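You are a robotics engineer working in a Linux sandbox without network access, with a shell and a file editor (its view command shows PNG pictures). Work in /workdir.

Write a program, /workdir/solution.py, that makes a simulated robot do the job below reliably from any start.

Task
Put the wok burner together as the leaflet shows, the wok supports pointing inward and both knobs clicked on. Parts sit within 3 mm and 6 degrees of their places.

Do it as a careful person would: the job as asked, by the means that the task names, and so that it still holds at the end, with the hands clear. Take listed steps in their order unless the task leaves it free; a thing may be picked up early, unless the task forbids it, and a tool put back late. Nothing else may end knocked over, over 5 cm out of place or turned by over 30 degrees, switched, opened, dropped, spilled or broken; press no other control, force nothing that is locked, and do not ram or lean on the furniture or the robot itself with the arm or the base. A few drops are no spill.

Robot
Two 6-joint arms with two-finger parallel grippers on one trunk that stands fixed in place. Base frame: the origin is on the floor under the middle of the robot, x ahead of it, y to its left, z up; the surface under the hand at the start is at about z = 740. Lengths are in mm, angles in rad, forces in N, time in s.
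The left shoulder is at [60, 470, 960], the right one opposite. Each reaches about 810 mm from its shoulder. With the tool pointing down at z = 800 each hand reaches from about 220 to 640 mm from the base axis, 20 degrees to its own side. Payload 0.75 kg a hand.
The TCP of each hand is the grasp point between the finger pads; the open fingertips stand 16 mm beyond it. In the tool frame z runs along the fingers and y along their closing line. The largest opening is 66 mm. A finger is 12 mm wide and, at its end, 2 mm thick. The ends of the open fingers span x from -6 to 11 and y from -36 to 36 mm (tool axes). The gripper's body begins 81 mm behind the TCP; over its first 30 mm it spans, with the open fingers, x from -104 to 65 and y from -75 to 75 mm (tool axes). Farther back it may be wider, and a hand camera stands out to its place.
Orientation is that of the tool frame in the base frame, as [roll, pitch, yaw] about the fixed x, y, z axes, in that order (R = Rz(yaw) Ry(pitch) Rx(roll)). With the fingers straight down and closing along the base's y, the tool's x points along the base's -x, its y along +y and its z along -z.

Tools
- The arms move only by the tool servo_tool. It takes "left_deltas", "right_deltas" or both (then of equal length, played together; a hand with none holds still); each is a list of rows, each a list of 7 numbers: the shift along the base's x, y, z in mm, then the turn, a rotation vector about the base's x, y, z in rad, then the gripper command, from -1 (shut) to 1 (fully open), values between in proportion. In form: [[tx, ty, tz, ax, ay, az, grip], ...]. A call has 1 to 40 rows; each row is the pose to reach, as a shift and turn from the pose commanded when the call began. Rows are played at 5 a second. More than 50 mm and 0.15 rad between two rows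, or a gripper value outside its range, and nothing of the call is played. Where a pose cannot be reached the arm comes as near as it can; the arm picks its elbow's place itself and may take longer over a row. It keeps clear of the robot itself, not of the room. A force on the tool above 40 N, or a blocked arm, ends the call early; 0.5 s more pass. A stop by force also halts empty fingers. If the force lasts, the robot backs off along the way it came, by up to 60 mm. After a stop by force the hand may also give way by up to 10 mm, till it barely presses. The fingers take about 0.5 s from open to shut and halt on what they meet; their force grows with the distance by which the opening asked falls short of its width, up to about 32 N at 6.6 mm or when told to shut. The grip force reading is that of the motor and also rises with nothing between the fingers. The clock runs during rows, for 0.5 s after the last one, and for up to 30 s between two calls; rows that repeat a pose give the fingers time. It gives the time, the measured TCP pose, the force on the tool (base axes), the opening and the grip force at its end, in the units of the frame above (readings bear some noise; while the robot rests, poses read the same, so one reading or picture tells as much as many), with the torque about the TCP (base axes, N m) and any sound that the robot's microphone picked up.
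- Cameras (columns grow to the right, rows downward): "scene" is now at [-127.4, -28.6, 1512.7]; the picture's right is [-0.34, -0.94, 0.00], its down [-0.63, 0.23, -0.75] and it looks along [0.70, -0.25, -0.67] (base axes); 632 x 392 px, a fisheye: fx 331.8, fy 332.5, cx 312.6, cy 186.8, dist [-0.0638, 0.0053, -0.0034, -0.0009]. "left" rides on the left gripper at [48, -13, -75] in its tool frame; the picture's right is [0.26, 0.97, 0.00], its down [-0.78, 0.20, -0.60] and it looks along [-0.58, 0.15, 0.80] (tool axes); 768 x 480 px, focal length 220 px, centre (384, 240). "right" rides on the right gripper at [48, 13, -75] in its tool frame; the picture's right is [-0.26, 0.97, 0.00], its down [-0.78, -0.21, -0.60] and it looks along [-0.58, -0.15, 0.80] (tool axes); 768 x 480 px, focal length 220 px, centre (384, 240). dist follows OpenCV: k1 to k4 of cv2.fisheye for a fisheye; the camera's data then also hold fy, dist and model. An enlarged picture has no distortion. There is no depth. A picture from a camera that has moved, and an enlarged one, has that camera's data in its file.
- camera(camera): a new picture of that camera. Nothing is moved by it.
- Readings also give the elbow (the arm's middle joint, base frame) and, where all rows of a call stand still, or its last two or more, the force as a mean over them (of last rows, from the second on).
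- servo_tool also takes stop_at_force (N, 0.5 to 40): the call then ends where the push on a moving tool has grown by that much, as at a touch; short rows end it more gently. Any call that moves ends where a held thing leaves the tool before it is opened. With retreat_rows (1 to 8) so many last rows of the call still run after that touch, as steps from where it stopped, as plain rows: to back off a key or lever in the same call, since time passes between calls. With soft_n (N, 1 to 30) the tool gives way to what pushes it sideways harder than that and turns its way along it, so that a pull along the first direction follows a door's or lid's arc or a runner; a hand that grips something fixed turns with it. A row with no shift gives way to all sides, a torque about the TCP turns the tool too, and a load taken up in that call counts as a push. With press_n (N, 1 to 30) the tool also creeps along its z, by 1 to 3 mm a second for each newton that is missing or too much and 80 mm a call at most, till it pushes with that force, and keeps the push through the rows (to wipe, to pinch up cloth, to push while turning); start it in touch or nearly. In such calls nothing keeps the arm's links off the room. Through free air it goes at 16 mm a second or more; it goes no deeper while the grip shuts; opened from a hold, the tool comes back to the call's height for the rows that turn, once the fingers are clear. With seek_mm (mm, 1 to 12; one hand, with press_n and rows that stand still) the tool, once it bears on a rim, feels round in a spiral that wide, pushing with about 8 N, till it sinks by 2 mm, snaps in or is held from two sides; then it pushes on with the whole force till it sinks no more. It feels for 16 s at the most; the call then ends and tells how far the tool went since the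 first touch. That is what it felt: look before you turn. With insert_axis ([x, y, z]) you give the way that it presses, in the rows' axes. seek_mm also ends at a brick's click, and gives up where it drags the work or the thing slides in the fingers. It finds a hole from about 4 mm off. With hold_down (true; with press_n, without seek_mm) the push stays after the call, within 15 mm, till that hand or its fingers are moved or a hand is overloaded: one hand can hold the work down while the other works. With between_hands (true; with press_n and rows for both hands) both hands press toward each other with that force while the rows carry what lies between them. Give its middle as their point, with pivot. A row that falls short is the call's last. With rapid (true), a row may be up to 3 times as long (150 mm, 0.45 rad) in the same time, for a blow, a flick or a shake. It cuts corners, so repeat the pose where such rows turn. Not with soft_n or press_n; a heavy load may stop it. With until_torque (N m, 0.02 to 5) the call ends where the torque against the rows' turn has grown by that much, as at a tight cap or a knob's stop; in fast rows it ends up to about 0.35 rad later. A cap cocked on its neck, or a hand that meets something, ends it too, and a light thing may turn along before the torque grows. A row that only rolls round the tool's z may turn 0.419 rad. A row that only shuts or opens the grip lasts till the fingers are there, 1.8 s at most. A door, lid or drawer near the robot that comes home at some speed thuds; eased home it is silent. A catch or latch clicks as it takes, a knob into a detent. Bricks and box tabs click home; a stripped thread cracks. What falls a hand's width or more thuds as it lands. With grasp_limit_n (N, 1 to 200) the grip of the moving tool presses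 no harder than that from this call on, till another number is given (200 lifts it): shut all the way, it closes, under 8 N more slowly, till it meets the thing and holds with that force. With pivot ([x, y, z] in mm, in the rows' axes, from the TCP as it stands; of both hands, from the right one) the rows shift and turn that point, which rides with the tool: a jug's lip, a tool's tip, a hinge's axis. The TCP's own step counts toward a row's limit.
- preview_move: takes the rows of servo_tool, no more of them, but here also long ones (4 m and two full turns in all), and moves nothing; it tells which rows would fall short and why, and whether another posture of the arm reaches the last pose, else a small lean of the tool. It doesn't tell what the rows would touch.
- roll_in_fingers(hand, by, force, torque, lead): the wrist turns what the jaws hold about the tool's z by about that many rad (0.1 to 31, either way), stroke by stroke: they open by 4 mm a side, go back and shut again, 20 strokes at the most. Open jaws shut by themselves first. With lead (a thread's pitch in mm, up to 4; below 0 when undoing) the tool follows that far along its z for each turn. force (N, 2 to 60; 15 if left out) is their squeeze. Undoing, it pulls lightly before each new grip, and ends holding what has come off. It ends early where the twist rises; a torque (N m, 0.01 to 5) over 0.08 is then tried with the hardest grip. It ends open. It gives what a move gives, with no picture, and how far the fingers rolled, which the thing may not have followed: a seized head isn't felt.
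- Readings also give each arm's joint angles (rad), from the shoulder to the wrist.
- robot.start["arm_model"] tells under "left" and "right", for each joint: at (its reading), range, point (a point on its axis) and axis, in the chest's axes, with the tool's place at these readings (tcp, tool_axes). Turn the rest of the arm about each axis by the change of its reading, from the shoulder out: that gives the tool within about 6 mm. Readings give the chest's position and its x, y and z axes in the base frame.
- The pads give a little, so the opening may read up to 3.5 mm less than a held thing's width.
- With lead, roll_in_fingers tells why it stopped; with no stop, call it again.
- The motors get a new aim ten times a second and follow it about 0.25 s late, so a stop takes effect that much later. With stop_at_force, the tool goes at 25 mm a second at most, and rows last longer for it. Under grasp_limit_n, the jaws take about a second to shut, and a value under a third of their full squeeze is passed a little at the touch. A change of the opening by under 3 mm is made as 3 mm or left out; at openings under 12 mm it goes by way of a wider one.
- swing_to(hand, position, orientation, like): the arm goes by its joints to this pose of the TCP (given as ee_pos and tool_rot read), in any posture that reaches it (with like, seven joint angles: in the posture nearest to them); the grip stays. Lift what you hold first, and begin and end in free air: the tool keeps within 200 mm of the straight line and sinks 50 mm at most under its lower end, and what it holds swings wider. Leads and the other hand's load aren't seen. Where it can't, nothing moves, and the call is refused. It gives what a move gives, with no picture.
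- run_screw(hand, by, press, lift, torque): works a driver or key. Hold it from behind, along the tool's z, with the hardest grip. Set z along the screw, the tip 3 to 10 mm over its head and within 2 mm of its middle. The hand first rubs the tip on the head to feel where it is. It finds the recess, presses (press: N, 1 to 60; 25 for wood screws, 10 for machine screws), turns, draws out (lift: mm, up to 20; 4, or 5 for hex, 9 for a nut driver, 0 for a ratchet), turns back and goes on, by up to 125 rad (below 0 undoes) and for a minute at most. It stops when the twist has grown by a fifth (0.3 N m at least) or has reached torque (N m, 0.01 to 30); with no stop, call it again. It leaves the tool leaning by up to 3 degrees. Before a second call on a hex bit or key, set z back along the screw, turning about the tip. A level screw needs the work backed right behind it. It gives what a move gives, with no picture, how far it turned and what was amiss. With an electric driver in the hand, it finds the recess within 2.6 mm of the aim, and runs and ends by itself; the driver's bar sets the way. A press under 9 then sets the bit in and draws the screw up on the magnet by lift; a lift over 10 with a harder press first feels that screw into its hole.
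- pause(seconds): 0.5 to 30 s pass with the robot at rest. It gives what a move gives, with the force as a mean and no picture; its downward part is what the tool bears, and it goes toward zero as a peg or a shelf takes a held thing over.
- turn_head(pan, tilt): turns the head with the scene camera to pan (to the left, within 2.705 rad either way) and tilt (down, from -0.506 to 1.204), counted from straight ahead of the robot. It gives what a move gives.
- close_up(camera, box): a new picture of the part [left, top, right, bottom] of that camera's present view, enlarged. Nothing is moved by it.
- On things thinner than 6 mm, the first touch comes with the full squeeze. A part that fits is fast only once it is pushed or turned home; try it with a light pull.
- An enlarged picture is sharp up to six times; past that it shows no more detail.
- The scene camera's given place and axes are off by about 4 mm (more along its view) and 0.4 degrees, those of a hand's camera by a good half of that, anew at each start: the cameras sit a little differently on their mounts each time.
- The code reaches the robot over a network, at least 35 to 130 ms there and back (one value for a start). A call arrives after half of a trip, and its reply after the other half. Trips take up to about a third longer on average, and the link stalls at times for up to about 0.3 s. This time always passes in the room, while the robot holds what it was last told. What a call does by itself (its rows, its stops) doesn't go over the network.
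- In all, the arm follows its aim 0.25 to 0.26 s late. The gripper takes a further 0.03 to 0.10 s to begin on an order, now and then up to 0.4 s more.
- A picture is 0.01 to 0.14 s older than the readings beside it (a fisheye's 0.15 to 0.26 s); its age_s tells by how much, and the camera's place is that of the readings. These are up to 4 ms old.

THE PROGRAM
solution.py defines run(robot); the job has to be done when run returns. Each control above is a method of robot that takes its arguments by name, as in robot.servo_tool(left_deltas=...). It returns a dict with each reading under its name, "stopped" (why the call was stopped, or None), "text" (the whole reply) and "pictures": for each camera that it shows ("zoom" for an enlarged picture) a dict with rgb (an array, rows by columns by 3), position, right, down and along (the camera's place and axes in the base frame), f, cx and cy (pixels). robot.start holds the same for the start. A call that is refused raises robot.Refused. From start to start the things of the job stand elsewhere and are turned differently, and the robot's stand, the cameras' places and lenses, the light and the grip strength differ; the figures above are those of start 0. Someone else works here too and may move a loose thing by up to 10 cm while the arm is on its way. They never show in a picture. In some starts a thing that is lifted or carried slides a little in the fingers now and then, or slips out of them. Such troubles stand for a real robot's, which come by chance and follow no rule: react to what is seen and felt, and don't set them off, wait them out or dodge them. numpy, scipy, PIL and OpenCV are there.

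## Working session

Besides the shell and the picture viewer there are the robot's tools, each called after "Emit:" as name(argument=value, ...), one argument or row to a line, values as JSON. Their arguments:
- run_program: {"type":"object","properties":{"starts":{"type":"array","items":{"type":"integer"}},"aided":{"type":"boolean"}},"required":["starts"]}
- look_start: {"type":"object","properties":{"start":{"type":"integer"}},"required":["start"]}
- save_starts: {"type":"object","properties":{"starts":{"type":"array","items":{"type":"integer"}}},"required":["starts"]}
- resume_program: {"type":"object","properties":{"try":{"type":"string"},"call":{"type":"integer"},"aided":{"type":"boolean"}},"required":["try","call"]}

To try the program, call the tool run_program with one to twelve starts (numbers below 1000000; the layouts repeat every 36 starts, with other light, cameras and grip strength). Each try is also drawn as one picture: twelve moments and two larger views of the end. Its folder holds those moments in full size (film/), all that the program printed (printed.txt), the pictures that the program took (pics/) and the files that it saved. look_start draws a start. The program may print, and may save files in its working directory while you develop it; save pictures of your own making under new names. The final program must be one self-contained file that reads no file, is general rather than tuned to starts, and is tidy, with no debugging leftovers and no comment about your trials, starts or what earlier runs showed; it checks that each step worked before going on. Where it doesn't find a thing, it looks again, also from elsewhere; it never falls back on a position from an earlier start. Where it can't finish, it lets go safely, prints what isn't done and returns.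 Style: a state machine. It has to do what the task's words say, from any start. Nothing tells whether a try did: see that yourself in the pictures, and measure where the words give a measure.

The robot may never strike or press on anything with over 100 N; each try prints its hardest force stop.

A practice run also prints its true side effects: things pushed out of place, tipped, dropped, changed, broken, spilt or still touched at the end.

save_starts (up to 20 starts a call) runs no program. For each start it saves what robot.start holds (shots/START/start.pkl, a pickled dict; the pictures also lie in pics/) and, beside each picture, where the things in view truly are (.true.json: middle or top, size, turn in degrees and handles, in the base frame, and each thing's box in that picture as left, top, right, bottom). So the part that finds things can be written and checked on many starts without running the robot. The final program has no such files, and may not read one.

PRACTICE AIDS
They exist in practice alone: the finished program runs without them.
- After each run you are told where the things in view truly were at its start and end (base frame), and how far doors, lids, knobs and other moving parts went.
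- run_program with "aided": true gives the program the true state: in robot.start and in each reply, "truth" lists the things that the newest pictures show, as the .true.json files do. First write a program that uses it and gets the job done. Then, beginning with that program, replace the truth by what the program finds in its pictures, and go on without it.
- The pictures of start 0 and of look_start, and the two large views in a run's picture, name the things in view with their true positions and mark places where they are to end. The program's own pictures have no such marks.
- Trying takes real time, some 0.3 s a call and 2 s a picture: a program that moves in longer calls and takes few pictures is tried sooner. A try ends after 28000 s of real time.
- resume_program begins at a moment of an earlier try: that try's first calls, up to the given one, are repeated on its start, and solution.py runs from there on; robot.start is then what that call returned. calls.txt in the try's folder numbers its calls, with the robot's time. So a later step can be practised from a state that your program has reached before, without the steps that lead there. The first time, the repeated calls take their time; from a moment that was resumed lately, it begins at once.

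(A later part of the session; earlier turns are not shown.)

```bash
cd /workdir; cat src/h_scene.py; cat devhooks.py; cat tr.sh sub.py
```

```text
# ---------------------------------------------------------------- what stands where

WORKTOP = np.array([[-222.0, -540.0], [460.0, 540.0]])        # its corners, seen from the frame
STANDING = spread(5, 0.3, 0.2, 5)
PAINTED = {BLACK: (HEAD, SUPPORT, BLACK_KNOB), BRASS: (LARGE_CAP, SMALL_CAP), RED: (RED_KNOB,)}

Sighting = collections.namedtuple("Sighting", "quality thing")


def settle(view, kind, T, screens):
    """Fits a thing that stands about at T, and tells how well it fits."""
    thing = Thing(kind, T)
    match = fit(view, [thing.body], thing.middle, STANDING, (8, 4, 2.5, 1.5), screens)
    T = match.motion @ T
    return Sighting(match.quality * min(match.count / 25, 1), Thing(kind, upright(*T[:2, 3], TABLE, yaw_of(T))))


def seek(view, kind, place, span, yaws, screens):
    """The best sighting of a kind of thing within span of a place."""
    poses = [upright(*place[:2], TABLE, yaw) for yaw in yaws]
    return settle(view, kind, scan(view, kind.shape, poses, span, max(3, span / 12))[0], screens)


def best_of(sightings):
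    return max(sightings, key=lambda sighting: sighting.quality)


class Scene:
    def __init__(self, robot):
        self.robot = robot
        self.platform = Thing(PLATFORM, upright(0, 0, TABLE))
        self.frame = self.leaflet = self.room = self.lens = None
        self.parts = []

    @property
    def things(self):
        return [thing for thing in (self.frame, self.leaflet, self.room, self.platform, *self.parts) if thing]

    def seated(self, kind):
        return [part for part in self.parts if part.kind is kind and part.seat is not None]

    def loose(self, kind=None):
        return [part for part in self.parts if kind in (None, part.kind) and part.seat is None]

    def missing(self, kind):
        return kind.count - len(self.seated(kind)) - len(self.loose(kind))

    def screens(self, *without):
        """The bodies that may hide something."""
        bodies = [thing.body for thing in self.things if thing not in (self.room, self.platform, *without)]
        return bodies + [(PLATFORM.shape, shifted(self.platform.pose, (-7, 0, -6)))]

    def on_worktop(self, points):
        local = apply(inv(self.frame.pose), points)[..., :2]
        return ((local > WORKTOP[0]) & (local < WORKTOP[1])).all(-1)

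    def picture(self, points=None):
        """A picture of the scene camera, enlarged to take in the points if there are any."""
        if points is None:
            picture = self.robot.camera(camera="scene")["pictures"]["scene"]
            view = self.lens = View(picture, (1, 1, 1))
        else:
            picture = self.robot.close_up(camera="scene", box=enlargement(self.lens, points))["pictures"]["zoom"]
            view = View(picture, (1, 1, 1))
            view.screen([thing.body for thing in (self.leaflet,) if thing])
        middle = (420, -50) if points is None else np.mean(points, 0)
        return View(picture, table_colour(view, middle, 190))

    def find_frame(self):
        """Finds the frame and the leaflet behind it. What is on the frame goes with it."""
        view = self.picture()
        poses = [upright(450, y, TABLE, yaw) for y in (-250, 0, 250) for yaw in np.arange(-40, 50, 10) * DEG]
        rough = Thing(FRAME, scan(view, FRAME.shape, poses, 220, 12)[0])
        view = self.picture(rough.bounds(50))
        mounted = [part for part in self.parts if part.seat is not None]
        screens = [(part.kind.shape, rough.pose @ inv(self.frame.pose) @ part.pose) for part in mounted]
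        quality, frame = best_of(settle(view, FRAME, rough.pose @ upright(0, 0, 0, k * math.pi / 2), screens) for k in range(4))
        quality, frame = settle(view, FRAME, frame.pose, screens)
        trace("frame", quality, frame.pose[:2, 3], yaw_of(frame.pose) / DEG)  # dev
        if quality < 0.35:
            return False
        for part in mounted:
            part.pose = frame.pose @ inv(self.frame.pose) @ part.pose
        self.frame, self.room = frame, Thing(SURROUNDINGS, frame.pose)
        guess = frame.pose @ pose((260, 0, 0))
        view = self.picture(apply(guess, list(itertools.product((-40, 140), (-310, 310), (0, 280)))))
        quality, self.leaflet = seek(view, LEAFLET, guess[:, 3], 110, yaw_of(guess) + np.arange(-9, 10, 3) * DEG, [frame.body])
        trace("leaflet", quality, (inv(frame.pose) @ self.leaflet.pose)[:2, 3], yaw_of(self.leaflet.pose) / DEG)  # dev
        show("leaflet", view, [self.leaflet.body, frame.body])  # dev
        return True

    def unchanged(self):
        """Whether one picture still shows the frame and each loose part where they were."""
        view = self.picture()
        scores = [scan(view, thing.kind.shape, [thing.pose], 9, 3)[1] for thing in (self.frame, *self.loose())]
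        trace("roll call", np.array(scores) * 100)  # dev
        if scores[0] < 0.1:
            self.find_frame()
        return min(scores) > 0.1

    def survey(self):
        """Finds the loose parts anew. Those that the scene camera cannot see are believed to be where they were."""
        before = self.loose()
        self.parts = [part for part in self.parts if part not in before]
        for y in (-330, 330, 0):
            view = self.picture(apply(self.frame.pose, list(itertools.product((-222, 400), (y - 220, y + 220), (0, 50)))))
            self.take_stock(view)
            show("survey", view, [thing.body for thing in self.parts + [self.frame]])  # dev
        for part in before:
            counts = [len(Contour(self.lens, [part.body], screens).points) for screens in (self.screens(), ())]
            if self.missing(part.kind) and counts[0] < 0.6 * counts[1] and self.is_free(part):
                self.parts.append(part)

    def is_free(self, part):
        """Whether no other part is known to stand in its place."""
        return all(norm(part.pose[:2, 3] - other.pose[:2, 3]) > 22 for other in self.loose())

    def take_stock(self, view, in_front=()):
        """Adds the missing parts that the view shows on the worktop."""
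        def note(sighting):
            quality, part = sighting
            whole = in_front or view.shows(view.project(part.bounds(0))).all()
            trace("  sighting", part.kind.name, quality, part.pose[:2, 3], bool(whole))  # dev
            if quality > 0.5 and whole and self.missing(part.kind) and self.on_worktop(part.middle) and self.is_free(part):
                self.parts.append(part)
                view.screen([part.body])

        view.screen([*in_front, *self.screens()])
        places = apply(self.frame.pose, [(x, y, 0) for x in range(-140, 400, 120) for y in range(-480, 481, 120)])
        for kind in (RING, PAN):
            if self.missing(kind):
                rough = [scan(view, kind.shape, [pose(place)], 88, 8) for place in places if view.shows(view.project(place))]
                rough = sorted(rough, key=lambda found: -found[1])[:4]
                if rough:
                    note(best_of(settle(view, kind, T, [*in_front, *self.screens()]) for T, _ in rough))
        pixels = np.stack(np.meshgrid(*map(np.arange, view.size)), -1)
        places = view.on_plane(pixels, TABLE + 15)
        depths = (places - view.eye) @ view.pose[:3, 2]
        for paint, kinds in PAINTED.items():
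            blobs = (view.map(paint, 1.0) > 0.5) & self.on_worktop(places) & (depths > 0)
            for _ in range(14):
                if not any(self.missing(kind) for kind in kinds):
                    break
                girth = cv2.distanceTransform((blobs & (view.clear > 0.5)).astype(np.uint8), cv2.DIST_L2, 3) * depths / view.f
                peak = np.unravel_index(girth.argmax(), girth.shape)
                if girth[peak] < 4.5:
                    break
                screens = [*in_front, *self.screens()]
                note(best_of(seek(view, kind, places[peak], 55 if kind is HEAD else 15, kind.yaws(10 * DEG), screens)
                             for kind in kinds))
                blobs &= np.linalg.norm(places - places[peak], axis=2) > 20


# ---- dev hooks
import os, time, pickle
np.set_printoptions(precision=1, suppress=True, linewidth=200)
_T0 = time.time(); _N = [0, 1]
def trace(*a):
    with open('trace.txt', 'a') as f:
        print(*[('%.2f' % x if isinstance(x, float) else x) for x in a], file=f)
def show(tag, view, bodies, screens=()):
    im = np.clip(view.image * 170, 0, 255).astype(np.uint8)[:, :, ::-1].copy()
    c = Contour(view, bodies, screens, True).search(4)
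    if len(c.points):
        ok = agreement(c.offsets, c.merits, np.zeros(len(c.points)), 1.5)[1]
        for p, r, w in zip(c.pixels, c.rims, ok):
            cv2.circle(im, (int(p[0] * 16), int(p[1] * 16)), 12, ((0, 255, 0) if r else (255, 255, 0)) if w > 0.3 else (255, 0, 255), -1, cv2.LINE_AA, 4)
    os.makedirs('v', exist_ok=True); _N[0] += 1
    cv2.imwrite('v/%03d_%s.jpg' % (_N[0], tag), im, [cv2.IMWRITE_JPEG_QUALITY, 88])
    with open('trace.txt', 'r+') as f:
        s = f.read(); f.seek(len(s) - 1); f.write(' #%d\n' % _N[0])

_LOG = {'moves': [], 'fits': []}
def trace_reply(arm, reply):
    arm.last = reply
    extra = [l for l in reply["text"].splitlines() if not l.startswith(("left_", "right_", "chest", "head", "t:", "left joints allow", "right joints allow"))]
    if extra: trace("!!", *extra)
def log_move(arm, start, aim, rows):
    import sys
    _LOG['moves'].append(dict(side=arm.side, start=start, aim=aim, end=arm.joints, cmd=arm.command, way=arm.way, burden=arm.burden, trim=arm.trim, rows=rows, by=[sys._getframe(k).f_code.co_name for k in (2, 3, 4)]))
def _name(shape):
    return next((k.name for k in (FRAME, LEAFLET, *STEPS) if k.shape is shape), None) or float(np.abs(shape.edges[:, 1]).min() * 2)
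def log_fit(tag, view, bodies, screens, **more):
    _LOG['fits'].append(dict(tag=tag, n=_N[0] + 1, meta=view.meta, pose=view.pose, bodies=[(_name(s), T) for s, T in bodies], screens=[(_name(s), T) for s, T in screens], **more))
    if tag == 'placed': flush_logs()
def flush_logs():
    pickle.dump(_LOG, open('log.pkl', 'wb'))
#!/bin/bash
# compact trace: one line per part
for r in "$@"; do echo; echo -n "#### $r"; grep -v -E "assembly|  frame|  head" runs/$r/trace.txt | sed -E 's/ +/ /g; s/\[ /[/g; s/ \]/]/g' | awk '
/^==/{printf "\n%s", $0; next}
/^calibrate/{printf " %s", $3; next}
/^look/{printf " L%s", $2; if($2<0.5) printf "%s",$NF; next}
/^at grasp/{next}
/^ hold/{printf " h%s", $2; if($2<0.5) printf "%s",$NF; next}
/^carry/{printf " c%s", $3; next}
/^line up/{printf " ^%s,%s,%s", $3,$4,$5; next}
/^lower /{printf " v%s", $5; next}
{printf " | %s", substr($0,1,220)}' | tr -d '[]' | sed 's/ spot None//; s/ 0\./ ./g; s/L0\./L./g; s/h0\./h./g'; done; echo
def sub(f,a,b,n=1):
    s=open(f).read(); assert a in s,(f,a); open(f,'w').write(s.replace(a,b,n))
def between(f,a,b,new):
    s=open(f).read(); i=s.index(a); j=s.index(b,i+1) if b else len(s); open(f,'w').write(s[:i]+new+s[j:])
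```

```bash
cd /workdir; cat src/i_task.py; cat exp3.py
```

```text
# ---------------------------------------------------------------- the job

def seats_of(kind, frame, head):
    """Where the parts of a kind belong, in order of their numbers."""
    if kind is LARGE_CAP:
        return [head @ pose(UP * 38.9)]
    if kind is SMALL_CAP:
        return [head @ upright(0, 0, 38.9, k * math.pi / 3) @ pose((PIN_CIRCLE, 0, 0)) for k in range(6)]
    if kind is SUPPORT:
        return [frame @ upright(0, 0, PEG_FOOT, k * math.pi / 2) @ upright(POST, POST, 0, math.pi / 4) for k in range(4)]
    return [frame @ {PAN: upright(0, 0, RAIL_TOP), RING: upright(0, 0, RAIL_TOP),
                     HEAD: upright(0, 0, RAIL_TOP + 3, math.pi / 2),
                     RED_KNOB: upright(STEM_X, STEM_Y, VALVE_TOP), BLACK_KNOB: upright(STEM_X, -STEM_Y, VALVE_TOP)}[kind]]


def misfit(kind, seat, T):
    """How a part at T misses its seat: aside (mm), above (mm), by tilt and by turn (rad)."""
    D = inv(seat) @ T
    turn = wrap(yaw_of(D), 2 * math.pi / kind.turns) if kind.turns else 0.0
    return norm(D[:2, 3]), D[2, 3], angle_between(D[:3, 2], UP), abs(turn)


def aligned(kind, seat, T):
    """The seat, turned as nearly like T as the part's symmetry allows."""
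    yaw = yaw_of(inv(seat) @ T)
    return seat @ upright(0, 0, 0, yaw - (wrap(yaw, 2 * math.pi / kind.turns) if kind.turns else 0.0))


class Builder:
    """The state machine: each state is a method that returns the next one."""

    def __init__(self, robot):
        self.robot = robot
        self.arms = [Arm(robot, side) for side in SIDES]
        self.cameras = {arm: HandCamera(arm) for arm in self.arms}
        self.scene = Scene(robot)
        self.plan = None
        self.grasp = None                 # the tool's pose in the frame of the part that it holds
        self.misses = 0                   # how often the held part has failed to go on
        self.failures = collections.Counter()

    # ------------------------------------------------------------ shorthands

    @property
    def arm(self):
        return self.plan.arm

    @property
    def camera(self):
        return self.cameras[self.plan.arm]

    @property
    def part(self):
        return self.plan.part

    @property
    def kind(self):
        return self.plan.part.kind

    @property
    def held(self):
        """Where the held part is."""
        return self.arm.tool @ inv(self.grasp)

    def seats(self, kind):
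        head = self.scene.seated(HEAD)
        return seats_of(kind, self.scene.frame.pose, head[0].pose if head else None)

    def free_seats(self, kind):
        taken = {part.seat for part in self.scene.seated(kind)}
        return {number: seat for number, seat in enumerate(self.seats(kind)) if number not in taken}

    def relief(self, without=None):
        return Relief([thing for thing in self.scene.things if thing is not without])

    def screens(self, thing, *others):
        """What may hide part of a thing."""
        return [other.body for other in self.scene.things if other not in (thing, self.scene.leaflet, self.scene.room, self.scene.platform, *others)
                and norm(other.middle - thing.middle) < other.kind.radius + thing.kind.radius + 60]

    # ------------------------------------------------------------ motions

    def travel(self, arm, goal):
        for other in self.arms:
            if other is not arm:
                self.park(other)
        points, carried = gripper_points(max(arm.opening, arm.gap)), None
        if self.grasp is not None and arm is self.arm:
            carried = self.part
            points = np.vstack([points, apply(inv(self.grasp), self.kind.shape.edges[::4, :3])])
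        arm.follow(route(arm, goal, self.relief(carried), points), 36.0 if carried is None else 26.0)

    def park(self, arm):
        if not arm.parked:
            arm.follow(route(arm, arm.home, self.relief(), gripper_points(arm.gap)))
            arm.parked = True

    # ------------------------------------------------------------ states

    def begin(self):
        for arm in self.arms:
            arm.swing_home()
        self.scene.survey()
        return self.calibrate

    def calibrate(self):
        """Each hand looks at the frame from two sides, to learn how its readings err."""
        frame = self.scene.frame
        for arm, camera in self.cameras.items():
            away = frame.middle - arm.chain.shoulder
            heading, far = math.atan2(away[1], away[0]), norm(away[:2])
            for swerve in (-0.4, 0.4):
                place = arm.chain.shoulder + spin(heading, 2)[:, 0] * min(far - 90, 590)
                self.travel(arm, pose((*place[:2], TABLE + 190), tool_turn(heading + swerve, 15 * DEG)))
                if swerve < 0:
                    camera.adjust(frame.middle)
                view = camera.take()
                quality = camera.locate(view, frame, FIXED, self.screens(frame), 48, np.arange(-9, 10, 3) * DEG)
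                quality = camera.locate(view, frame, FIXED, self.screens(frame))
                trace("calibrate", arm.side, quality, arm.errors * 1e3, (camera.mount - camera.given)[:3, 3])  # dev
                show("calibrate", view, [frame.body], [camera.fingers])  # dev
        return self.choose

    def choose(self):
        """Takes stock, and plans the next step of the leaflet."""
        self.plan = self.grasp = None
        for arm in self.arms:
            self.park(arm)
        self.scene.update()
        kind = next((kind for kind in STEPS if self.free_seats(kind)), None)
        if kind is None:
            return self.finish
        if self.failures[kind] > 2 + kind.count:
            return self.finish
        seats, loose = self.free_seats(kind), self.scene.loose(kind)
        reliefs = {part: self.relief(part) for part in loose}
        plans = [plan for part in loose for plan in direct_plans(self.arms, part, seats, reliefs[part])]
        bests = [min((plan for plan in plans if plan.seat == number), key=lambda plan: plan.cost) for number in seats]
        plan = max(bests, key=lambda plan: plan.cost if plan.cost < EASY else -plan.cost)
        if plan.cost >= EASY:
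            for part in loose:
                relay = relay_plan(self.arms, part, seats, self.scene.frame, reliefs[part])
                relay.cost += 2.0
                plan = min(plan, relay, key=lambda plan: plan.cost)
        if not np.isfinite(plan.cost):
            return self.finish
        self.plan = plan
        trace("==", kind.name, plan.arm.side, plan.part.pose[:2, 3], "seat", plan.seat, "spot", None if plan.spot is None else plan.spot[:2, 3], "lean", math.degrees(angle_between(-plan.grasp[:3, 2], UP)), "cost", plan.cost)  # dev
        return self.approach

    def approach(self):
        """Comes down on the part in two stages, looking at it before each."""
        arm, camera, part, grasp = self.arm, self.camera, self.part, self.plan.grasp
        way_in = self.way_in(part.pose @ grasp)
        arm.opening = openings(part.kind)[0]
        self.travel(arm, shifted(part.pose @ grasp, way_in * HOVER))
        for span, yaws, height in ((20, (-0.12, 0, 0.12), self.kind.height + 20 - grasp[2, 3]), (0, (0,), 0)):
            view = camera.take(part.bounds(span + 8))
            before = part.pose  # dev
            quality = camera.locate(view, part, spread(3 if span else 0.3, 0.2, 0.1, 5 if span else 0.5),
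                                    self.screens(part), span, yaws if part.kind.turns else (0,))
            trace("look", quality, (part.pose - before)[:3, 3], (arm.tool - part.pose @ grasp)[:3, 3], arm.errors * 1e3)  # dev
            show("look", view, [part.body], [camera.fingers])  # dev
            if not quality:
                self.failures[part.kind] += 1
                self.scene.stale = True
                return self.choose
            arm.glide(shifted(part.pose @ grasp, way_in * (height + 2)))
        for _ in range(3):
            goal = part.pose @ grasp
            if norm(apply(arm.tool, PINCH) - apply(goal, PINCH)) < 1.8:
                break
            arm.nudge(goal, free=True)
        trace("at grasp", (inv(goal) @ arm.tool)[:3, 3])  # dev
        return self.grip

    def way_in(self, tool):
        """The direction from a grip back along the surface that is gripped."""
        return unit(UP - tool[:3, 1] * tool[2, 1]) if self.kind.slant else UP

    def grip(self):
        arm, part, kind = self.arm, self.part, self.kind
        arm.fingers(0)
        if not self.pinches():
            return self.drop_out
        self.grasp = inv(part.pose) @ arm.tool
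        self.grasp = self.grasp @ pose((0, apply(inv(self.grasp), apply(self.plan.grasp, PINCH))[1], 0))
        arm.bear(kind.weight, apply(inv(self.grasp), UP * kind.height / 2))
        arm.glide(shifted(arm.tool, UP * 30))
        if not self.check_hold(self.camera.take(Thing(kind, self.held).bounds(10))):
            return self.drop_out
        self.misses = 0
        return self.carry

    def pinches(self):
        """Whether the fingers are about as far apart as the part is wide."""
        return max(self.kind.width - 7, 0.7) < self.arm.gap < self.kind.width + 4

    def check_hold(self, view):
        """Measures anew how the part lies in the fingers; false if it is no longer there."""
        screens = [thing.body for thing in self.scene.things if thing.seat is not None or thing is self.scene.frame]
        grasp, quality = self.camera.measure(view, self.kind, self.grasp, screens)
        change = self.grasp @ inv(grasp)  # dev
        trace("  hold", quality, "gap", self.arm.gap, change[:3, 3], np.degrees(rotvec(change)))  # dev
        if quality > 0.4:
            self.grasp = grasp
        show("hold", view, [(self.kind.shape, self.held)] + ([t.body for t in self.scene.seated(HEAD)] if self.kind in (SMALL_CAP, LARGE_CAP) else [self.scene.frame.body]), [self.camera.fingers] + screens)  # dev
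        return self.pinches()

    def drop_out(self):
        trace("DROP OUT gap", self.arm.gap)  # dev
        self.failures[self.kind] += 1
        self.let_go()
        self.scene.stale = True
        return self.choose

    def carry(self):
        plan, kind = self.plan, self.kind
        target = plan.spot if plan.seat is None else self.seats(kind)[plan.seat]
        if plan.seat is not None or not kind.turns:
            target, cost = easiest_turn(self.arm, kind, target, self.grasp, self.relief(self.part), openings(kind)[1])
            trace("carry cost", cost)  # dev
        if plan.seat is None:
            plan.spot = target
            self.travel(self.arm, shifted(target, UP * 25) @ self.grasp)
            return self.set_down
        self.travel(self.arm, shifted(target, UP * (kind.entry + 18)) @ self.grasp)
        view = self.camera.take()
        self.look_at_assembly(view, 12)
        show("wide", view, [self.scene.frame.body], [self.camera.fingers, (kind.shape, self.held)] + self.screens(self.scene.frame, self.part))  # dev
        return self.line_up

    def set_down(self):
        arm, spot = self.arm, self.plan.spot
        arm.glide(shifted(spot, UP * 8) @ self.grasp, 8.0)
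        arm.nudge(shifted(spot, UP * -2) @ self.grasp)
        trace("set down", (inv(spot) @ self.held)[:3, 3])  # dev
        self.part.pose = spot
        self.let_go()
        return self.choose

    def let_go(self):
        arm = self.arm
        arm.fingers(openings(self.kind)[1])
        arm.bear(0.0)
        self.grasp = None
        arm.glide(shifted(arm.tool, self.way_in(arm.tool) * HOVER))

    def look_at_assembly(self, view, span=0.0):
        """Brings the arm's errors, and the head's pose if caps go on, up to date."""
        camera, frame = self.camera, self.scene.frame
        held = [(self.kind.shape, self.part.pose if self.grasp is None else self.held)]
        quality = camera.locate(view, frame, FIXED, self.screens(frame, self.part) + held, span)
        if self.kind in (LARGE_CAP, SMALL_CAP):
            head = self.scene.seated(HEAD)[0]
            yaws = np.arange(-28, 29, 4) * DEG if span else (0,)
            trace("  frame", quality)  # dev
            quality = camera.locate(view, head, spread(0.4, 0.2, 0.4, 4), self.screens(head, self.part, frame) + held,
                                    min(span, 3), yaws)
            for cap in self.scene.seated(LARGE_CAP) + self.scene.seated(SMALL_CAP):
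                cap.pose = self.seats(cap.kind)[cap.seat]
            trace("  head", (inv(frame.pose) @ head.pose)[:3, 3], np.degrees(rotvec(inv(frame.pose) @ head.pose)))  # dev
        trace("  assembly", quality, self.arm.errors * 1e3)  # dev
        return quality

    @property
    def seat(self):
        """The pose at which the held part is to end."""
        return aligned(self.kind, self.seats(self.kind)[self.plan.seat], self.held)

    def sight(self):
        """Looks at the held part and its seat in one picture; false if the part is gone."""
        kind = self.kind
        view = self.camera.take(np.vstack([Thing(kind, self.held).bounds(8), Thing(kind, self.seat).bounds(20)]))
        self.look_at_assembly(view)
        return self.check_hold(view)

    def line_up(self):
        """Brings the part right over its seat, by eye."""
        kind = self.kind
        for _ in range(6):
            if not self.sight():
                return self.drop_out
            aside, height, tilt, turn = misfit(kind, self.seat, self.held)
            trace("line up", (inv(self.seat) @ self.held)[:3, 3], "tilt", tilt / DEG, "turn", turn / DEG)  # dev
            if aside < 1.7 and height < kind.entry + 7 and max(tilt, turn) < 2 * DEG:
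                break
            self.arm.nudge(self.seat @ pose(UP * (kind.entry + 4)) @ self.grasp, 3.0, height > kind.entry + 1)
        return self.lower

    def lower(self):
        """Lowers the part in short steps, so that it bears only lightly on whatever stops it."""
        arm, kind, seat = self.arm, self.kind, self.seat
        spiral = 0.7 * math.sqrt(max(self.misses - 1, 0)) * spin(2.4 * self.misses, 2)[:, 0]
        height, stalls = kind.entry, 0
        while height > 1.5 and stalls < 2:
            aim = max(height - (7 if height > kind.entry - 10 else 12), -3)
            arm.nudge(seat @ pose(spiral + UP * aim) @ self.grasp)
            now = misfit(kind, seat, self.held)[1]
            trace("lower", aim, (inv(seat) @ self.held)[:3, 3])  # dev
            height, stalls = min(now, height), 0 if now < height - 2.5 else stalls + 1
        if not self.sight():
            return self.drop_out
        aside, height, tilt, _ = misfit(kind, self.seat, self.held)
        trace("lowered", (inv(self.seat) @ self.held)[:3, 3], "tilt", tilt / DEG)  # dev
        if kind in KNOBS and height < kind.entry - 3 and aside < 2:
            return self.press
        if height < kind.entry - 7 and aside < 2.5:
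            return self.release
        self.misses += 1
        arm.glide(shifted(arm.tool, UP * (kind.entry + 6 - height)), 4.0)
        return self.line_up if self.misses < 8 else self.release

    def press(self):
        arm = self.arm
        arm.heard = ""
        for k in range(6):  # dev
            arm.push(-UP * 5, self.held[:3, 3])  # dev
            trace("push", (inv(self.seat) @ self.held)[:3, 3], arm.last["%s_force" % arm.side])  # dev
            if "click" in arm.heard: break  # dev
        self.sight()  # dev
        trace("pressed", (inv(self.seat) @ self.held)[:3, 3])  # dev
        arm.push(UP * 5 * (k + 1), self.held[:3, 3])  # dev
        return self.release

    def release(self):
        part, camera = self.part, self.camera
        part.pose = self.seat
        self.let_go()
        self.look_at_assembly(camera.take())
        view = camera.take(part.bounds(12))
        self.look_at_assembly(view)
        part.pose = aligned(part.kind, self.seats(part.kind)[self.plan.seat], part.pose)
        log_fit("placed", view, [part.body], [camera.fingers] + self.screens(part), pivot=part.middle)  # dev
        match = fit(view, [part.body], part.middle, spread(1, 2, 1.5, 4), (4, 2.5, 1.2, 0.8), [camera.fingers] + self.screens(part))
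        part.pose, part.seat = match.motion @ part.pose, self.plan.seat
        seat = aligned(part.kind, self.seats(part.kind)[part.seat], part.pose)
        trace("placed", match.quality, (inv(seat) @ part.pose)[:3, 3], np.degrees(rotvec(inv(seat) @ part.pose)))  # dev
        show("placed", view, [part.body], [camera.fingers] + self.screens(part))  # dev
        return self.choose

    def back_off(self):
        """After a move that was cut short: up and away, and then on with what the hand still holds."""
        for arm in self.arms:
            if not arm.parked:
                if arm.flipped:
                    arm.swing_home()
                else:
                    arm.glide(shifted(arm.tool, UP * 40))
        self.failures[self.kind] += 1
        if self.failures[self.kind] > 3 + self.kind.count:
            return None
        if self.grasp is None:
            self.scene.stale = True
            return self.choose
        return self.carry if self.pinches() else self.drop_out

    def finish(self):
        for arm in self.arms:
            self.park(arm)
        for kind in STEPS:
            missing = kind.count - len(self.scene.seated(kind))
            if missing:
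                print(f"not done: {missing} x {kind.name}")
        return None


EASY = 4.5
FIXED = spread(0.05, 0.05, 0.02, 0.02)


def run(robot):
    builder = Builder(robot)
    state = builder.begin
    while state:
        try:
            state = state()
        except Blocked as why:
            trace("BLOCKED", state.__name__, str(why))  # dev
            state = builder.back_off if state != builder.back_off else None
    flush_logs()  # dev
STEPS = (RED_KNOB, BLACK_KNOB)
def lower(self):
    arm, kind, camera, part = self.arm, self.kind, self.camera, self.part
    self.misses += 1
    seat = self.seat
    arm.nudge(seat @ pose(UP * 6) @ self.grasp)
    trace("lower", (inv(seat) @ self.held)[:3, 3])
    if not self.sight(): return self.drop_out
    aside, height, tilt, _ = misfit(kind, self.seat, self.held)
    trace("lowered", (inv(self.seat) @ self.held)[:3, 3], "tilt", tilt / DEG)
    if height > 8.5 and aside < 2:
        before = self.held
        arm.fingers(37)
        view = camera.take(Thing(kind, self.seat @ pose(UP * 6)).bounds(16))
        m = search(view, [(kind.shape, before)], apply(before, UP * 11), spread(1, 2, 2, 1), [pose(-UP * z) for z in (0, 4, 8, 12)], [camera.fingers])
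        T = m.motion @ before
        trace("LOOSED", m.quality, (inv(self.seat) @ T)[:3, 3], "tilt", misfit(kind, self.seat, T)[2] / DEG); show("loose", view, [(kind.shape, T)], [camera.fingers])
        if misfit(kind, self.seat, T)[1] < 5:
            arm.nudge(self.seat @ self.plan.grasp @ np.eye(4) if False else self.seat @ self.grasp)
            T = self.seat
        arm.fingers(0); self.grasp = inv(T) @ arm.tool
        if not self.pinches(): return self.drop_out
        height = misfit(kind, self.seat, self.held)[1]
    if self.misses < 8:
        arm.glide(shifted(arm.tool, UP * (kind.entry + 8 - height)), 4.0)
        return self.line_up
    arm.nudge(self.seat @ self.grasp); arm.fingers(38); arm.bear(0)
    part.pose = self.seat
    arm.glide(shifted(arm.tool, UP * 32)); arm.fingers(0)
    self.look_at_assembly(camera.take())
    tip = np.array([4, 0, 16.]); top = apply(part.pose, UP * 22)
    arm.nudge(shifted(arm.tool, top + UP * 4 - apply(arm.tool, tip)), free=True)
    arm.nudge(shifted(arm.tool, top - UP * 1 - apply(arm.tool, tip)))
    start = arm.command; arm.heard = ""
    for k in range(8):
        arm.push(-UP * 4, top)
        trace("push", apply(arm.tool, tip) - top, arm.last["%s_force" % arm.side])
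        if "snap" in arm.heard or norm(arm.last["%s_force" % arm.side]) > 33: break
    arm.play([start]); self.grasp = None
    arm.glide(shifted(arm.tool, UP * 30)); part.seat = 0
    return self.choose
Builder.lower = lower
```

```bash
cd /workdir; ls runs | tr '\n' ' '; ./tr.sh 012_start8 012_start4 | cut -c1-420
```

```text
002_start0 003_start0 004_start10 004_start2 004_start8 005_start0 006_start0 006_start16 006_start9 007_start0 007_start16 007_start9 008_start0 009_start4 009_start8 010_start4 010_start8 011_start4 011_start8 011_start9 012_start4 012_start8 012_start9 013_start4 014_start4 015_start4 015_start8 016_start3 016_start4 016_start8 017_start3 017_start8 
#### 012_start8 .75 .73 .70 .68
== drip pan right 529. -209. seat 0 lean 21.56 cost .20 L.80 L.81 h.85 c0.07 h.82 ^2.3,1.1,52.8 h.84 ^1.1,4.7,42.2 h.82 ^1.6,0.4,36.6 v26.7 v22.1 v13.4 v2.2 v0.5 h.85 | lowered .5 .8 .7 tilt .34 | placed .85 .6 .7 .4 -0. . -0. #13
== burner head left 379. 257. seat 0 lean 20.00 cost .86 L.69 L.71 h.79 c0.30 h.81 ^-0.3,-2.9,49.9 h.82 ^-0.3,-0.3,35.5 v23.7 v18.9 v7.7 v0.6 h.76 | lowered -0.3 .8 .6 tilt .22 | placed .78 -0. -0.2 .4 .1 -0. . #21
== large cap right 482. -389. seat 0 lean 25.00 cost .98 L.76 L.71 h.65 c0.16 h.68 ^-0.7,2.4,33.8 h.67 ^0.1,-0.3,18.9 v9.8 v2.2 v0.5 h.65 | lowered .1 .6 -0. tilt .16 | placed .72 .1 .5 . .1 -0.1 -0. #29
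== small cap right 280. -1. seat 2 lean 25.00 cost 2.05 L.80 L.65 h.45#32 c1.76 h.71 ^2.8,1.,33.3 h.74 ^1.9,-0.2,17.3 h.74 ^0.7,0.3,20.2 v9.8 v2.9 v-0.2 h.75 | lowered .4 -0.1 .2 tilt .81 | placed .69 .3 -0.3 .2 . -0.1 -0. #38
== small cap right 339. -146. seat 3 lean 35.00 cost 2.77 L.82 L.74 h.73 c1.15 h.80 ^2.1,-0.1,32.8 h.75 ^-0.8,0.,20.1 v9.3 v2.8 v0.3 h.72 | lowered -0.4 -0.4 .1 tilt .57 | placed .70 -0.2 -0.3 . -0.1 -0.1 . #46
== small cap right 401. -245. seat 4 lean 30.00 cost 2.46 L.82 L.77 h.72 c1.32 h.80 ^-1.5,0.2,34.1 h.76 ^-0.2,0.1,21.2 v8.7 v2.5 v0.3 h.75 | lowered -0.4 .1 -0.1 tilt .28 | placed .69 -0.3 .3 -0.1 -0.4 -0.2 . #54
== small cap right 352. -216. seat 5 lean 20.00 cost 1.47 L.78 L.71 h.70 c0.77 h.70 ^0.1,-0.8,33.8 h.63 ^0.1,0.2,20.1 v9.3 v2.8 v0.1 h.62 | lowered -0.4 -0.3 -0.1 tilt .12 | placed .68 -0.3 -0.1 .2 .1 -0.1 . #62
== small cap right 377. -446. seat 1 lean 15.00 cost .71 L.73 L.71 h.63 c0.10 h.50 ^0.6,0.6,32.6 h.48#68 ^1.1,0.5,19.6 v7.1 v0.5 h.51 | lowered -0.1 .4 .3 tilt .25 | placed .61 -0. .4 .3 . -0.1 . #70
== small cap right 659. -472. seat 0 lean 30.00 cost 3.15 L.77 L.75 h.74 c0.65 h.50 ^-1.2,-1.1,33.8 h.50 ^0.5,0.1,20.7 v14.5 v8.1 v0.8 h.56 | lowered -0.4 -0.3 .8 tilt .28 | placed .60 -0.5 -0.3 .5 .1 -0.1 . #78
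== wind ring left 574. 335. seat 0 lean 15.00 cost .12 L.80 L.80 h.62 c0.07 h.78 ^-3.6,2.2,30.5 h.81 ^-0.2,0.3,14.1 v4.2 v0. h.65 | lowered .2 -0.8 1. tilt .48 | placed .79 .5 -0.6 .2 .1 .3 -0. #86
== wok support right 625.6 -349.6 seat 3 lean 25.00 cost 3.93 L.82 L.87 h.75 c3.92 h.77 ^-1.,0.4,35.8 h.72 ^-1.8,-3.4,14.2 h.75 ^0.5,-0.2,24.9 v16. v15.9 h.76 | lowered 1.4 2.2 15.5 tilt .38 h.74 ^-0.3,1.2,21.9 v16.2 v16. h.76 | lowered -0.6 2.7 15.7 tilt .45 h.76 ^0.6,1.7,23. h.77 ^-0.8,-0.5,20.7 v16.2 v15.9 h.77 | lowered -0.3 2.3 15.6 tilt .67 h.77 ^1.3,1.2,22.7 h.76 ^-1.2,-0.7,21. v15.2 v16.2 v16.2 h.76 | lowered
== wok support left 379. 436.6 seat 0 lean 35.00 cost 3.03 L.88 L.87 h.90 c1.84 h.57 ^-0.8,1.7,38.1 h.59 ^0.7,2.,20.8 h.51 ^-1.5,2.,20.3 h.54 ^0.1,1.7,21.5 h.55 ^-0.,1.2,22.6 v12.7 v6.8 v-1. h.48#125 | lowered .1 -0.9 -1.1 tilt .65 | placed .54 .3 -0.5 -0.8 .4 .1 .3 #126
== wok support left 674. 479.3 seat 1 lean 20.00 cost 2.29 L.92 L.93 h.87 c1.50 h.72 ^2.3,2.1,37.3 h.73 ^1.5,-0.9,21.2 h.75 ^1.6,-1.9,22. h.75 ^1.1,-1.9,21.7 h.75 ^1.1,0.2,21.8 v11.9 v5.5 v0.6 h.70 | lowered .2 -0.3 .2 tilt .42 | placed .80 .5 -0.1 -0.3 -0.2 . .5 #137 | !! left hand out of reach, approached as far as the arm can: row 6 (row 6: joint 5 at its end (1 is at the shoulder); short by 11.0 mm and .035 rad) 
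#### 012_start4 .74 .82 .77 .72
== drip pan right 576. -464. seat 0 lean 23.16 cost .16 L.79 L.80 h.83 c0.08 h.82 ^0.7,-1.9,52.8 h.83 ^0.2,-0.7,38.2 v26.9 v21.4 v11.4 v1.8 v1.4 h.86 | lowered .9 -0.3 .6 tilt .39 | placed .89 .9 -0.2 .3 . . . #12
== burner head left 264. 171. seat 0 lean 25.00 cost 1.11 L.73 L.74 h.77 c0.20 h.83 ^-2.4,-0.1,51.4 h.83 ^-0.2,0.8,35. v26.7 v20.8 v14.2 v2.8 v1. h.81 | lowered -0.6 .1 .5 tilt .33 | placed .81 -0.7 .1 .4 .1 . -0.4 #20
== large cap right 268. -366. seat 0 lean 15.00 cost .88 L.74 L.71 h.69 c0.00 h.64 ^1.7,0.4,34.5 h.68 ^-0.3,0.4,20.2 v9.5 v3. v-0.3 h.69 | lowered -0.3 -0.4 .1 tilt .16 | placed .75 -0.2 -0.4 .1 . . . #28
== small cap right 229. 29. seat 2 lean 15.00 cost .39 L.78 | !! right hand out of reach, approached as far as the arm can: row 4 (row 4: the arm would meet the robot's body; short by 4.0 mm and .0 rad) | BLOCKED approach out of reach
== small cap right 229.3 30.3 seat 2 lean 15.00 cost .38 L.77 | !! right hand out of reach, approached as far as the arm can: row 4 (row 4: the arm would meet the robot's body; short by 8.0 mm and .0 rad) | BLOCKED approach out of reach | BLOCKED back_off fell short
```

View /workdir/start0/pics/000_scene.png

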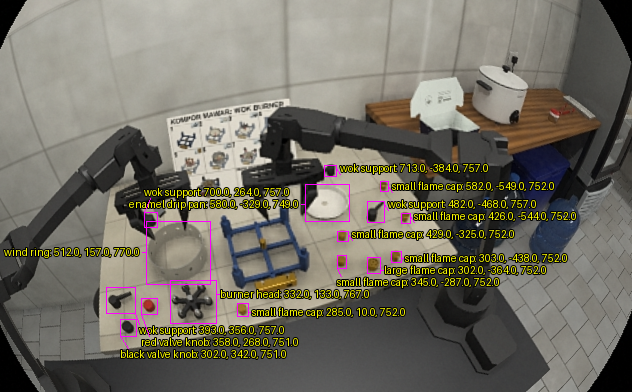

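```bash
cd /workdir; grep -n -A75 "== wok support right" runs/012_start8/trace.txt | grep -v -E "  frame" | cut -c1-170 | head -110
```

```text
318:== wok support right [ 625.6 -349.6] seat 3 spot None lean 25.00 cost 3.93
319-look 0.82 [ 0.2 -1.7 -0. ] [-0.7  3.3 44.5] [ -5.9   3.4 -15.   13.2  33.2  26. ] #87
320-look 0.87 [-0. -0.  0.] [-0.3 -0.5 27.7] [ -5.8   4.2 -15.6  12.5  33.7  25.5] #88
321-at grasp [-1.  -0.1  0.5]
322-  hold 0.75 gap 29.00 [ 0.7 -0.8  0.3] [ 0.3 -0.  -0.7] #89
323-carry cost 3.92
324-  assembly 0.00 [ -5.8   4.2 -15.6  12.5  33.7  25.5] #90
325-  assembly 0.00 [ -5.8   4.2 -15.6  12.5  33.7  25.5]
326-  hold 0.77 gap 29.00 [-0.2 -0.   0.2] [ 0.2 -0.3  0. ] #91
327-line up [-1.   0.4 35.8] tilt 0.30 turn 0.20
328-  assembly 0.30 [ -4.8   7.3 -13.4  15.5  38.7  31.3]
329-  hold 0.72 gap 29.00 [ 0.1  0.1 -0.1] [0.2 0.1 0.1] #92
330-line up [-1.8 -3.4 14.2] tilt 0.78 turn 0.42
331-  assembly 0.00 [ -4.8   7.3 -13.4  15.5  38.7  31.3]
332-  hold 0.75 gap 29.00 [-0.  -0.1  0.1] [-0.  -0.1  0.1] #93
333-line up [ 0.5 -0.2 24.9] tilt 0.18 turn 0.30
334-lower 11 [ 1.7  1.8 16. ]
335-lower 8.97 [ 1.9  2.6 15.9]
336-  assembly 0.00 [ -4.8   7.3 -13.4  15.5  38.7  31.3]
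337-  hold 0.76 gap 29.00 [-0.2 -0.2 -0. ] [-0.6  1.1  0.2] #94
338-lowered [ 1.4  2.2 15.5] tilt 0.38
339-  assembly 0.00 [ -4.8   7.3 -13.4  15.5  38.7  31.3]
340-  hold 0.74 gap 29.00 [-0.1  0.   0.1] [-0.1  0.2  0.3] #95
341-line up [-0.3  1.2 21.9] tilt 0.83 turn 0.45
342-lower 11 [-0.6  1.8 16.2]
343-lower 9.21 [-0.   2.9 16. ]
344-  assembly 0.00 [ -4.8   7.3 -13.4  15.5  38.7  31.3]
345-  hold 0.76 gap 29.00 [-0.2 -0.2  0. ] [-0.6  1.   0.3] #96
346-lowered [-0.6  2.7 15.7] tilt 0.45
347-  assembly 0.00 [ -4.8   7.3 -13.4  15.5  38.7  31.3]
348-  hold 0.76 gap 29.00 [-0.1  0.1 -0. ] [-0.1  0.   0.1] #97
349-line up [ 0.6  1.7 23. ] tilt 0.68 turn 0.50
350-  assembly 0.00 [ -4.8   7.3 -13.4  15.5  38.7  31.3]
351-  hold 0.77 gap 29.00 [0. 0. 0.] [ 0.  -0.   0.1] #98
352-line up [-0.8 -0.5 20.7] tilt 0.09 turn 0.09
353-lower 11 [-0.9  0.4 16.2]
354-lower 9.21 [ 0.1  2.1 15.9]
355-  assembly 0.00 [ -4.8   7.3 -13.4  15.5  38.7  31.3]
356-  hold 0.77 gap 29.00 [-0.2 -0.1  0. ] [-0.2  1.   0.1] #99
357-lowered [-0.3  2.3 15.6] tilt 0.67
358-  assembly 0.00 [ -4.8   7.3 -13.4  15.5  38.7  31.3]
359-  hold 0.77 gap 29.00 [-0. -0. -0.] [-0.3  0.   0.2] #100
360-line up [ 1.3  1.2 22.7] tilt 0.65 turn 0.05
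361-  assembly 0.00 [ -4.8   7.3 -13.4  15.5  38.7  31.3]
362-  hold 0.76 gap 29.00 [ 0.  0. -0.] [-0.   0.1  0.1] #101
363-line up [-1.2 -0.7 21. ] tilt 0.19 turn 0.01
364-lower 11 [ 0.3 -1.8 15.2]
365-lower 8.24 [ 1.4  2.3 16.2]
366-lower 8.24 [ 2.   4.2 16.2]
367-  assembly 0.00 [ -4.8   7.3 -13.4  15.5  38.7  31.3]
368-  hold 0.76 gap 29.00 [-0.2 -0.2 -0. ] [-0.8  1.3  0.4] #102
369-lowered [ 1.7  3.9 15.6] tilt 0.52
370-  assembly 0.00 [ -4.8   7.3 -13.4  15.5  38.7  31.3]
371-  hold 0.77 gap 29.00 [-0.  0.  0.] [-0.   0.   0.1] #103
372-line up [ 1.2  4.5 24.6] tilt 0.72 turn 0.71
373-  assembly 0.00 [ -4.8   7.3 -13.4  15.5  38.7  31.3]
374-  hold 0.78 gap 29.00 [-0.1 -0.  -0. ] [-0.1  0.1  0. ] #104
375-line up [ 0.   0.4 20.7] tilt 0.24 turn 0.36
376-lower 11 [-0.4  0.8 16.5]
377-lower 9.45 [ 0.   2.5 16.1]
378-  assembly 0.00 [ -4.8   7.3 -13.4  15.5  38.7  31.3]
379-  hold 0.76 gap 29.00 [-0.2 -0.2  0.1] [-0.3  1.   0.2] #105
380-lowered [-0.6  2.4 15.6] tilt 0.43
381-  assembly 0.00 [ -4.8   7.3 -13.4  15.5  38.7  31.3]
382-  hold 0.76 gap 29.00 [-0.   0.1 -0.1] [-0.1  0.   0.1] #106
383-line up [-0.5  3.1 24.6] tilt 0.31 turn 0.29
384-  assembly 0.00 [ -4.8   7.3 -13.4  15.5  38.7  31.3]
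385-  hold 0.76 gap 29.00 [-0. -0.  0.] [-0.1  0.   0.2] #107
386-line up [-0.2  1.3 21.1] tilt 0.32 turn 0.28
387-lower 11 [ 1.3  0.9 16.7]
388-lower 9.71 [ 1.6  1.5 16.3]
389-  assembly 0.00 [ -4.8   7.3 -13.4  15.5  38.7  31.3]
390-  hold 0.76 gap 29.00 [ 0.  -0.1 -0. ] [-0.3  0.5  0.1] #108
391-lowered [ 1.3  1.7 15.5] tilt 0.38
392-  assembly 0.00 [ -4.8   7.3 -13.4  15.5  38.7  31.3]
393-  hold 0.74 gap 29.00 [-0.1 -0.   0.1] [-0.2  0.1  0.1] #109
```

```bash
cd /workdir; grep -h '!!' runs/01[3-7]*/trace.txt | sed -E 's/[0-9]+\.[0-9]+/N/g' | cut -c1-260 | sort | uniq -c | sort -rn | head -20; grep -B8 -A3 snap runs/017_start3/trace.txt | cut -c1-150 | head -60
```

```text
      6 !! heard: snap
      3 !! stops so far: 1, the hardest at 43 N
      1 !! the left tool went since the first touch: [N, -N, -N]
      1 !! the left tool went since the first touch: [-N, N, -N] stopped in row 3 (left hand): it sank and bears again, or is held from two sides; the commanded pose is now the measured one
      1 !! the left tool went since the first touch: [-N, N, -N]
      1 !! the left tool went since the first touch: [-N, -N, -N] stopped in row 3 (left hand): it sank and bears again, or is held from two sides; the commanded pose is now the measured one
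      1 !! the left tool went since the first touch: [-N, -N, -N] heard: snap stopped in row 3 (left hand): it sank and bears again, or is held from two sides; the commanded pose is now the measured one
      1 !! stops so far: 2, the hardest at 40 N stopped in row 7 (left hand): the force on the tool passed its limit at 40 N (the readings are from after the stop); the commanded pose is now the measured one
      1 !! stops so far: 1, the hardest at 43 N stopped in row 4 (left hand): the force on the tool passed its limit at 43 N (the readings are from after the stop); the commanded pose is now the measured one
      1 !! stops so far: 1, the hardest at 40 N stopped in row 4 (left hand): the force on the tool passed its limit at 40 N (the readings are from after the stop); the commanded pose is now the measured one
      1 !! left hand out of reach, approached as far as the arm can: row 4 (row 4: joint 2 at its end (1 is at the shoulder); short by N mm and N rad) stops so far: 1, the hardest at 43 N
      1 !! heard: pop stops so far: 1, the hardest at 43 N
line up [ 0.5  1.1 21.7] tilt 0.49 turn 0.00
lower [ 2.2 -1.6 14.7]
  assembly 0.73 [ 19.2  -1.2  -7.8 -58.1  25.   49.4]
  hold 0.88 gap 30.80 [-1.3  1.   0.7] [ 4.6  6.3 -0.3] #38
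lowered [ 1.4 -0.4 14.8] tilt 6.95
LOOSED 0.81 [-0.8 -0.   2.4] tilt 0.19 #39
  assembly 0.73 [ 17.3   0.2  -6.5 -55.3  16.3  42.1]
push [ 2.3 -0.9  5.6] [0.0, 1.3, 15.8]
!! heard: snap
push [3.2 1.  4.4] [-3.5, 4.0, 22.8]
== black knob left [647. 406.] seat 0 spot None lean 25.00 cost 1.20
look 0.76 [-1.  -0.4  0. ] [-0.8  1.3 40.6] [ 18.2   3.4  -5.3 -54.1  15.9  41.9] #40
--
line up [-0.2 -0.6 17.9] tilt 0.59 turn 0.00
lower [0.5 0.  6.4]
  assembly 0.82 [ 18.1   7.6 -20.5 -47.   25.6  30.2]
  hold 0.54 gap 30.80 [-0.1  0.1  0.1] [0.5 0.  0. ] #74
lowered [-0.1 -0.1  5.6] tilt 0.42
  assembly 0.82 [ 18.    8.  -21.1 -47.5  25.8  31.2]
push [ 1.3 -2.3  3.3] [6.1, -7.6, 13.4]
push [ 0.9 -1.9  2.9] [-4.7, 11.4, 18.3]
!! heard: snap
push [ 1.1 -1.6  2. ] [-8.2, 16.4, 23.5]
```

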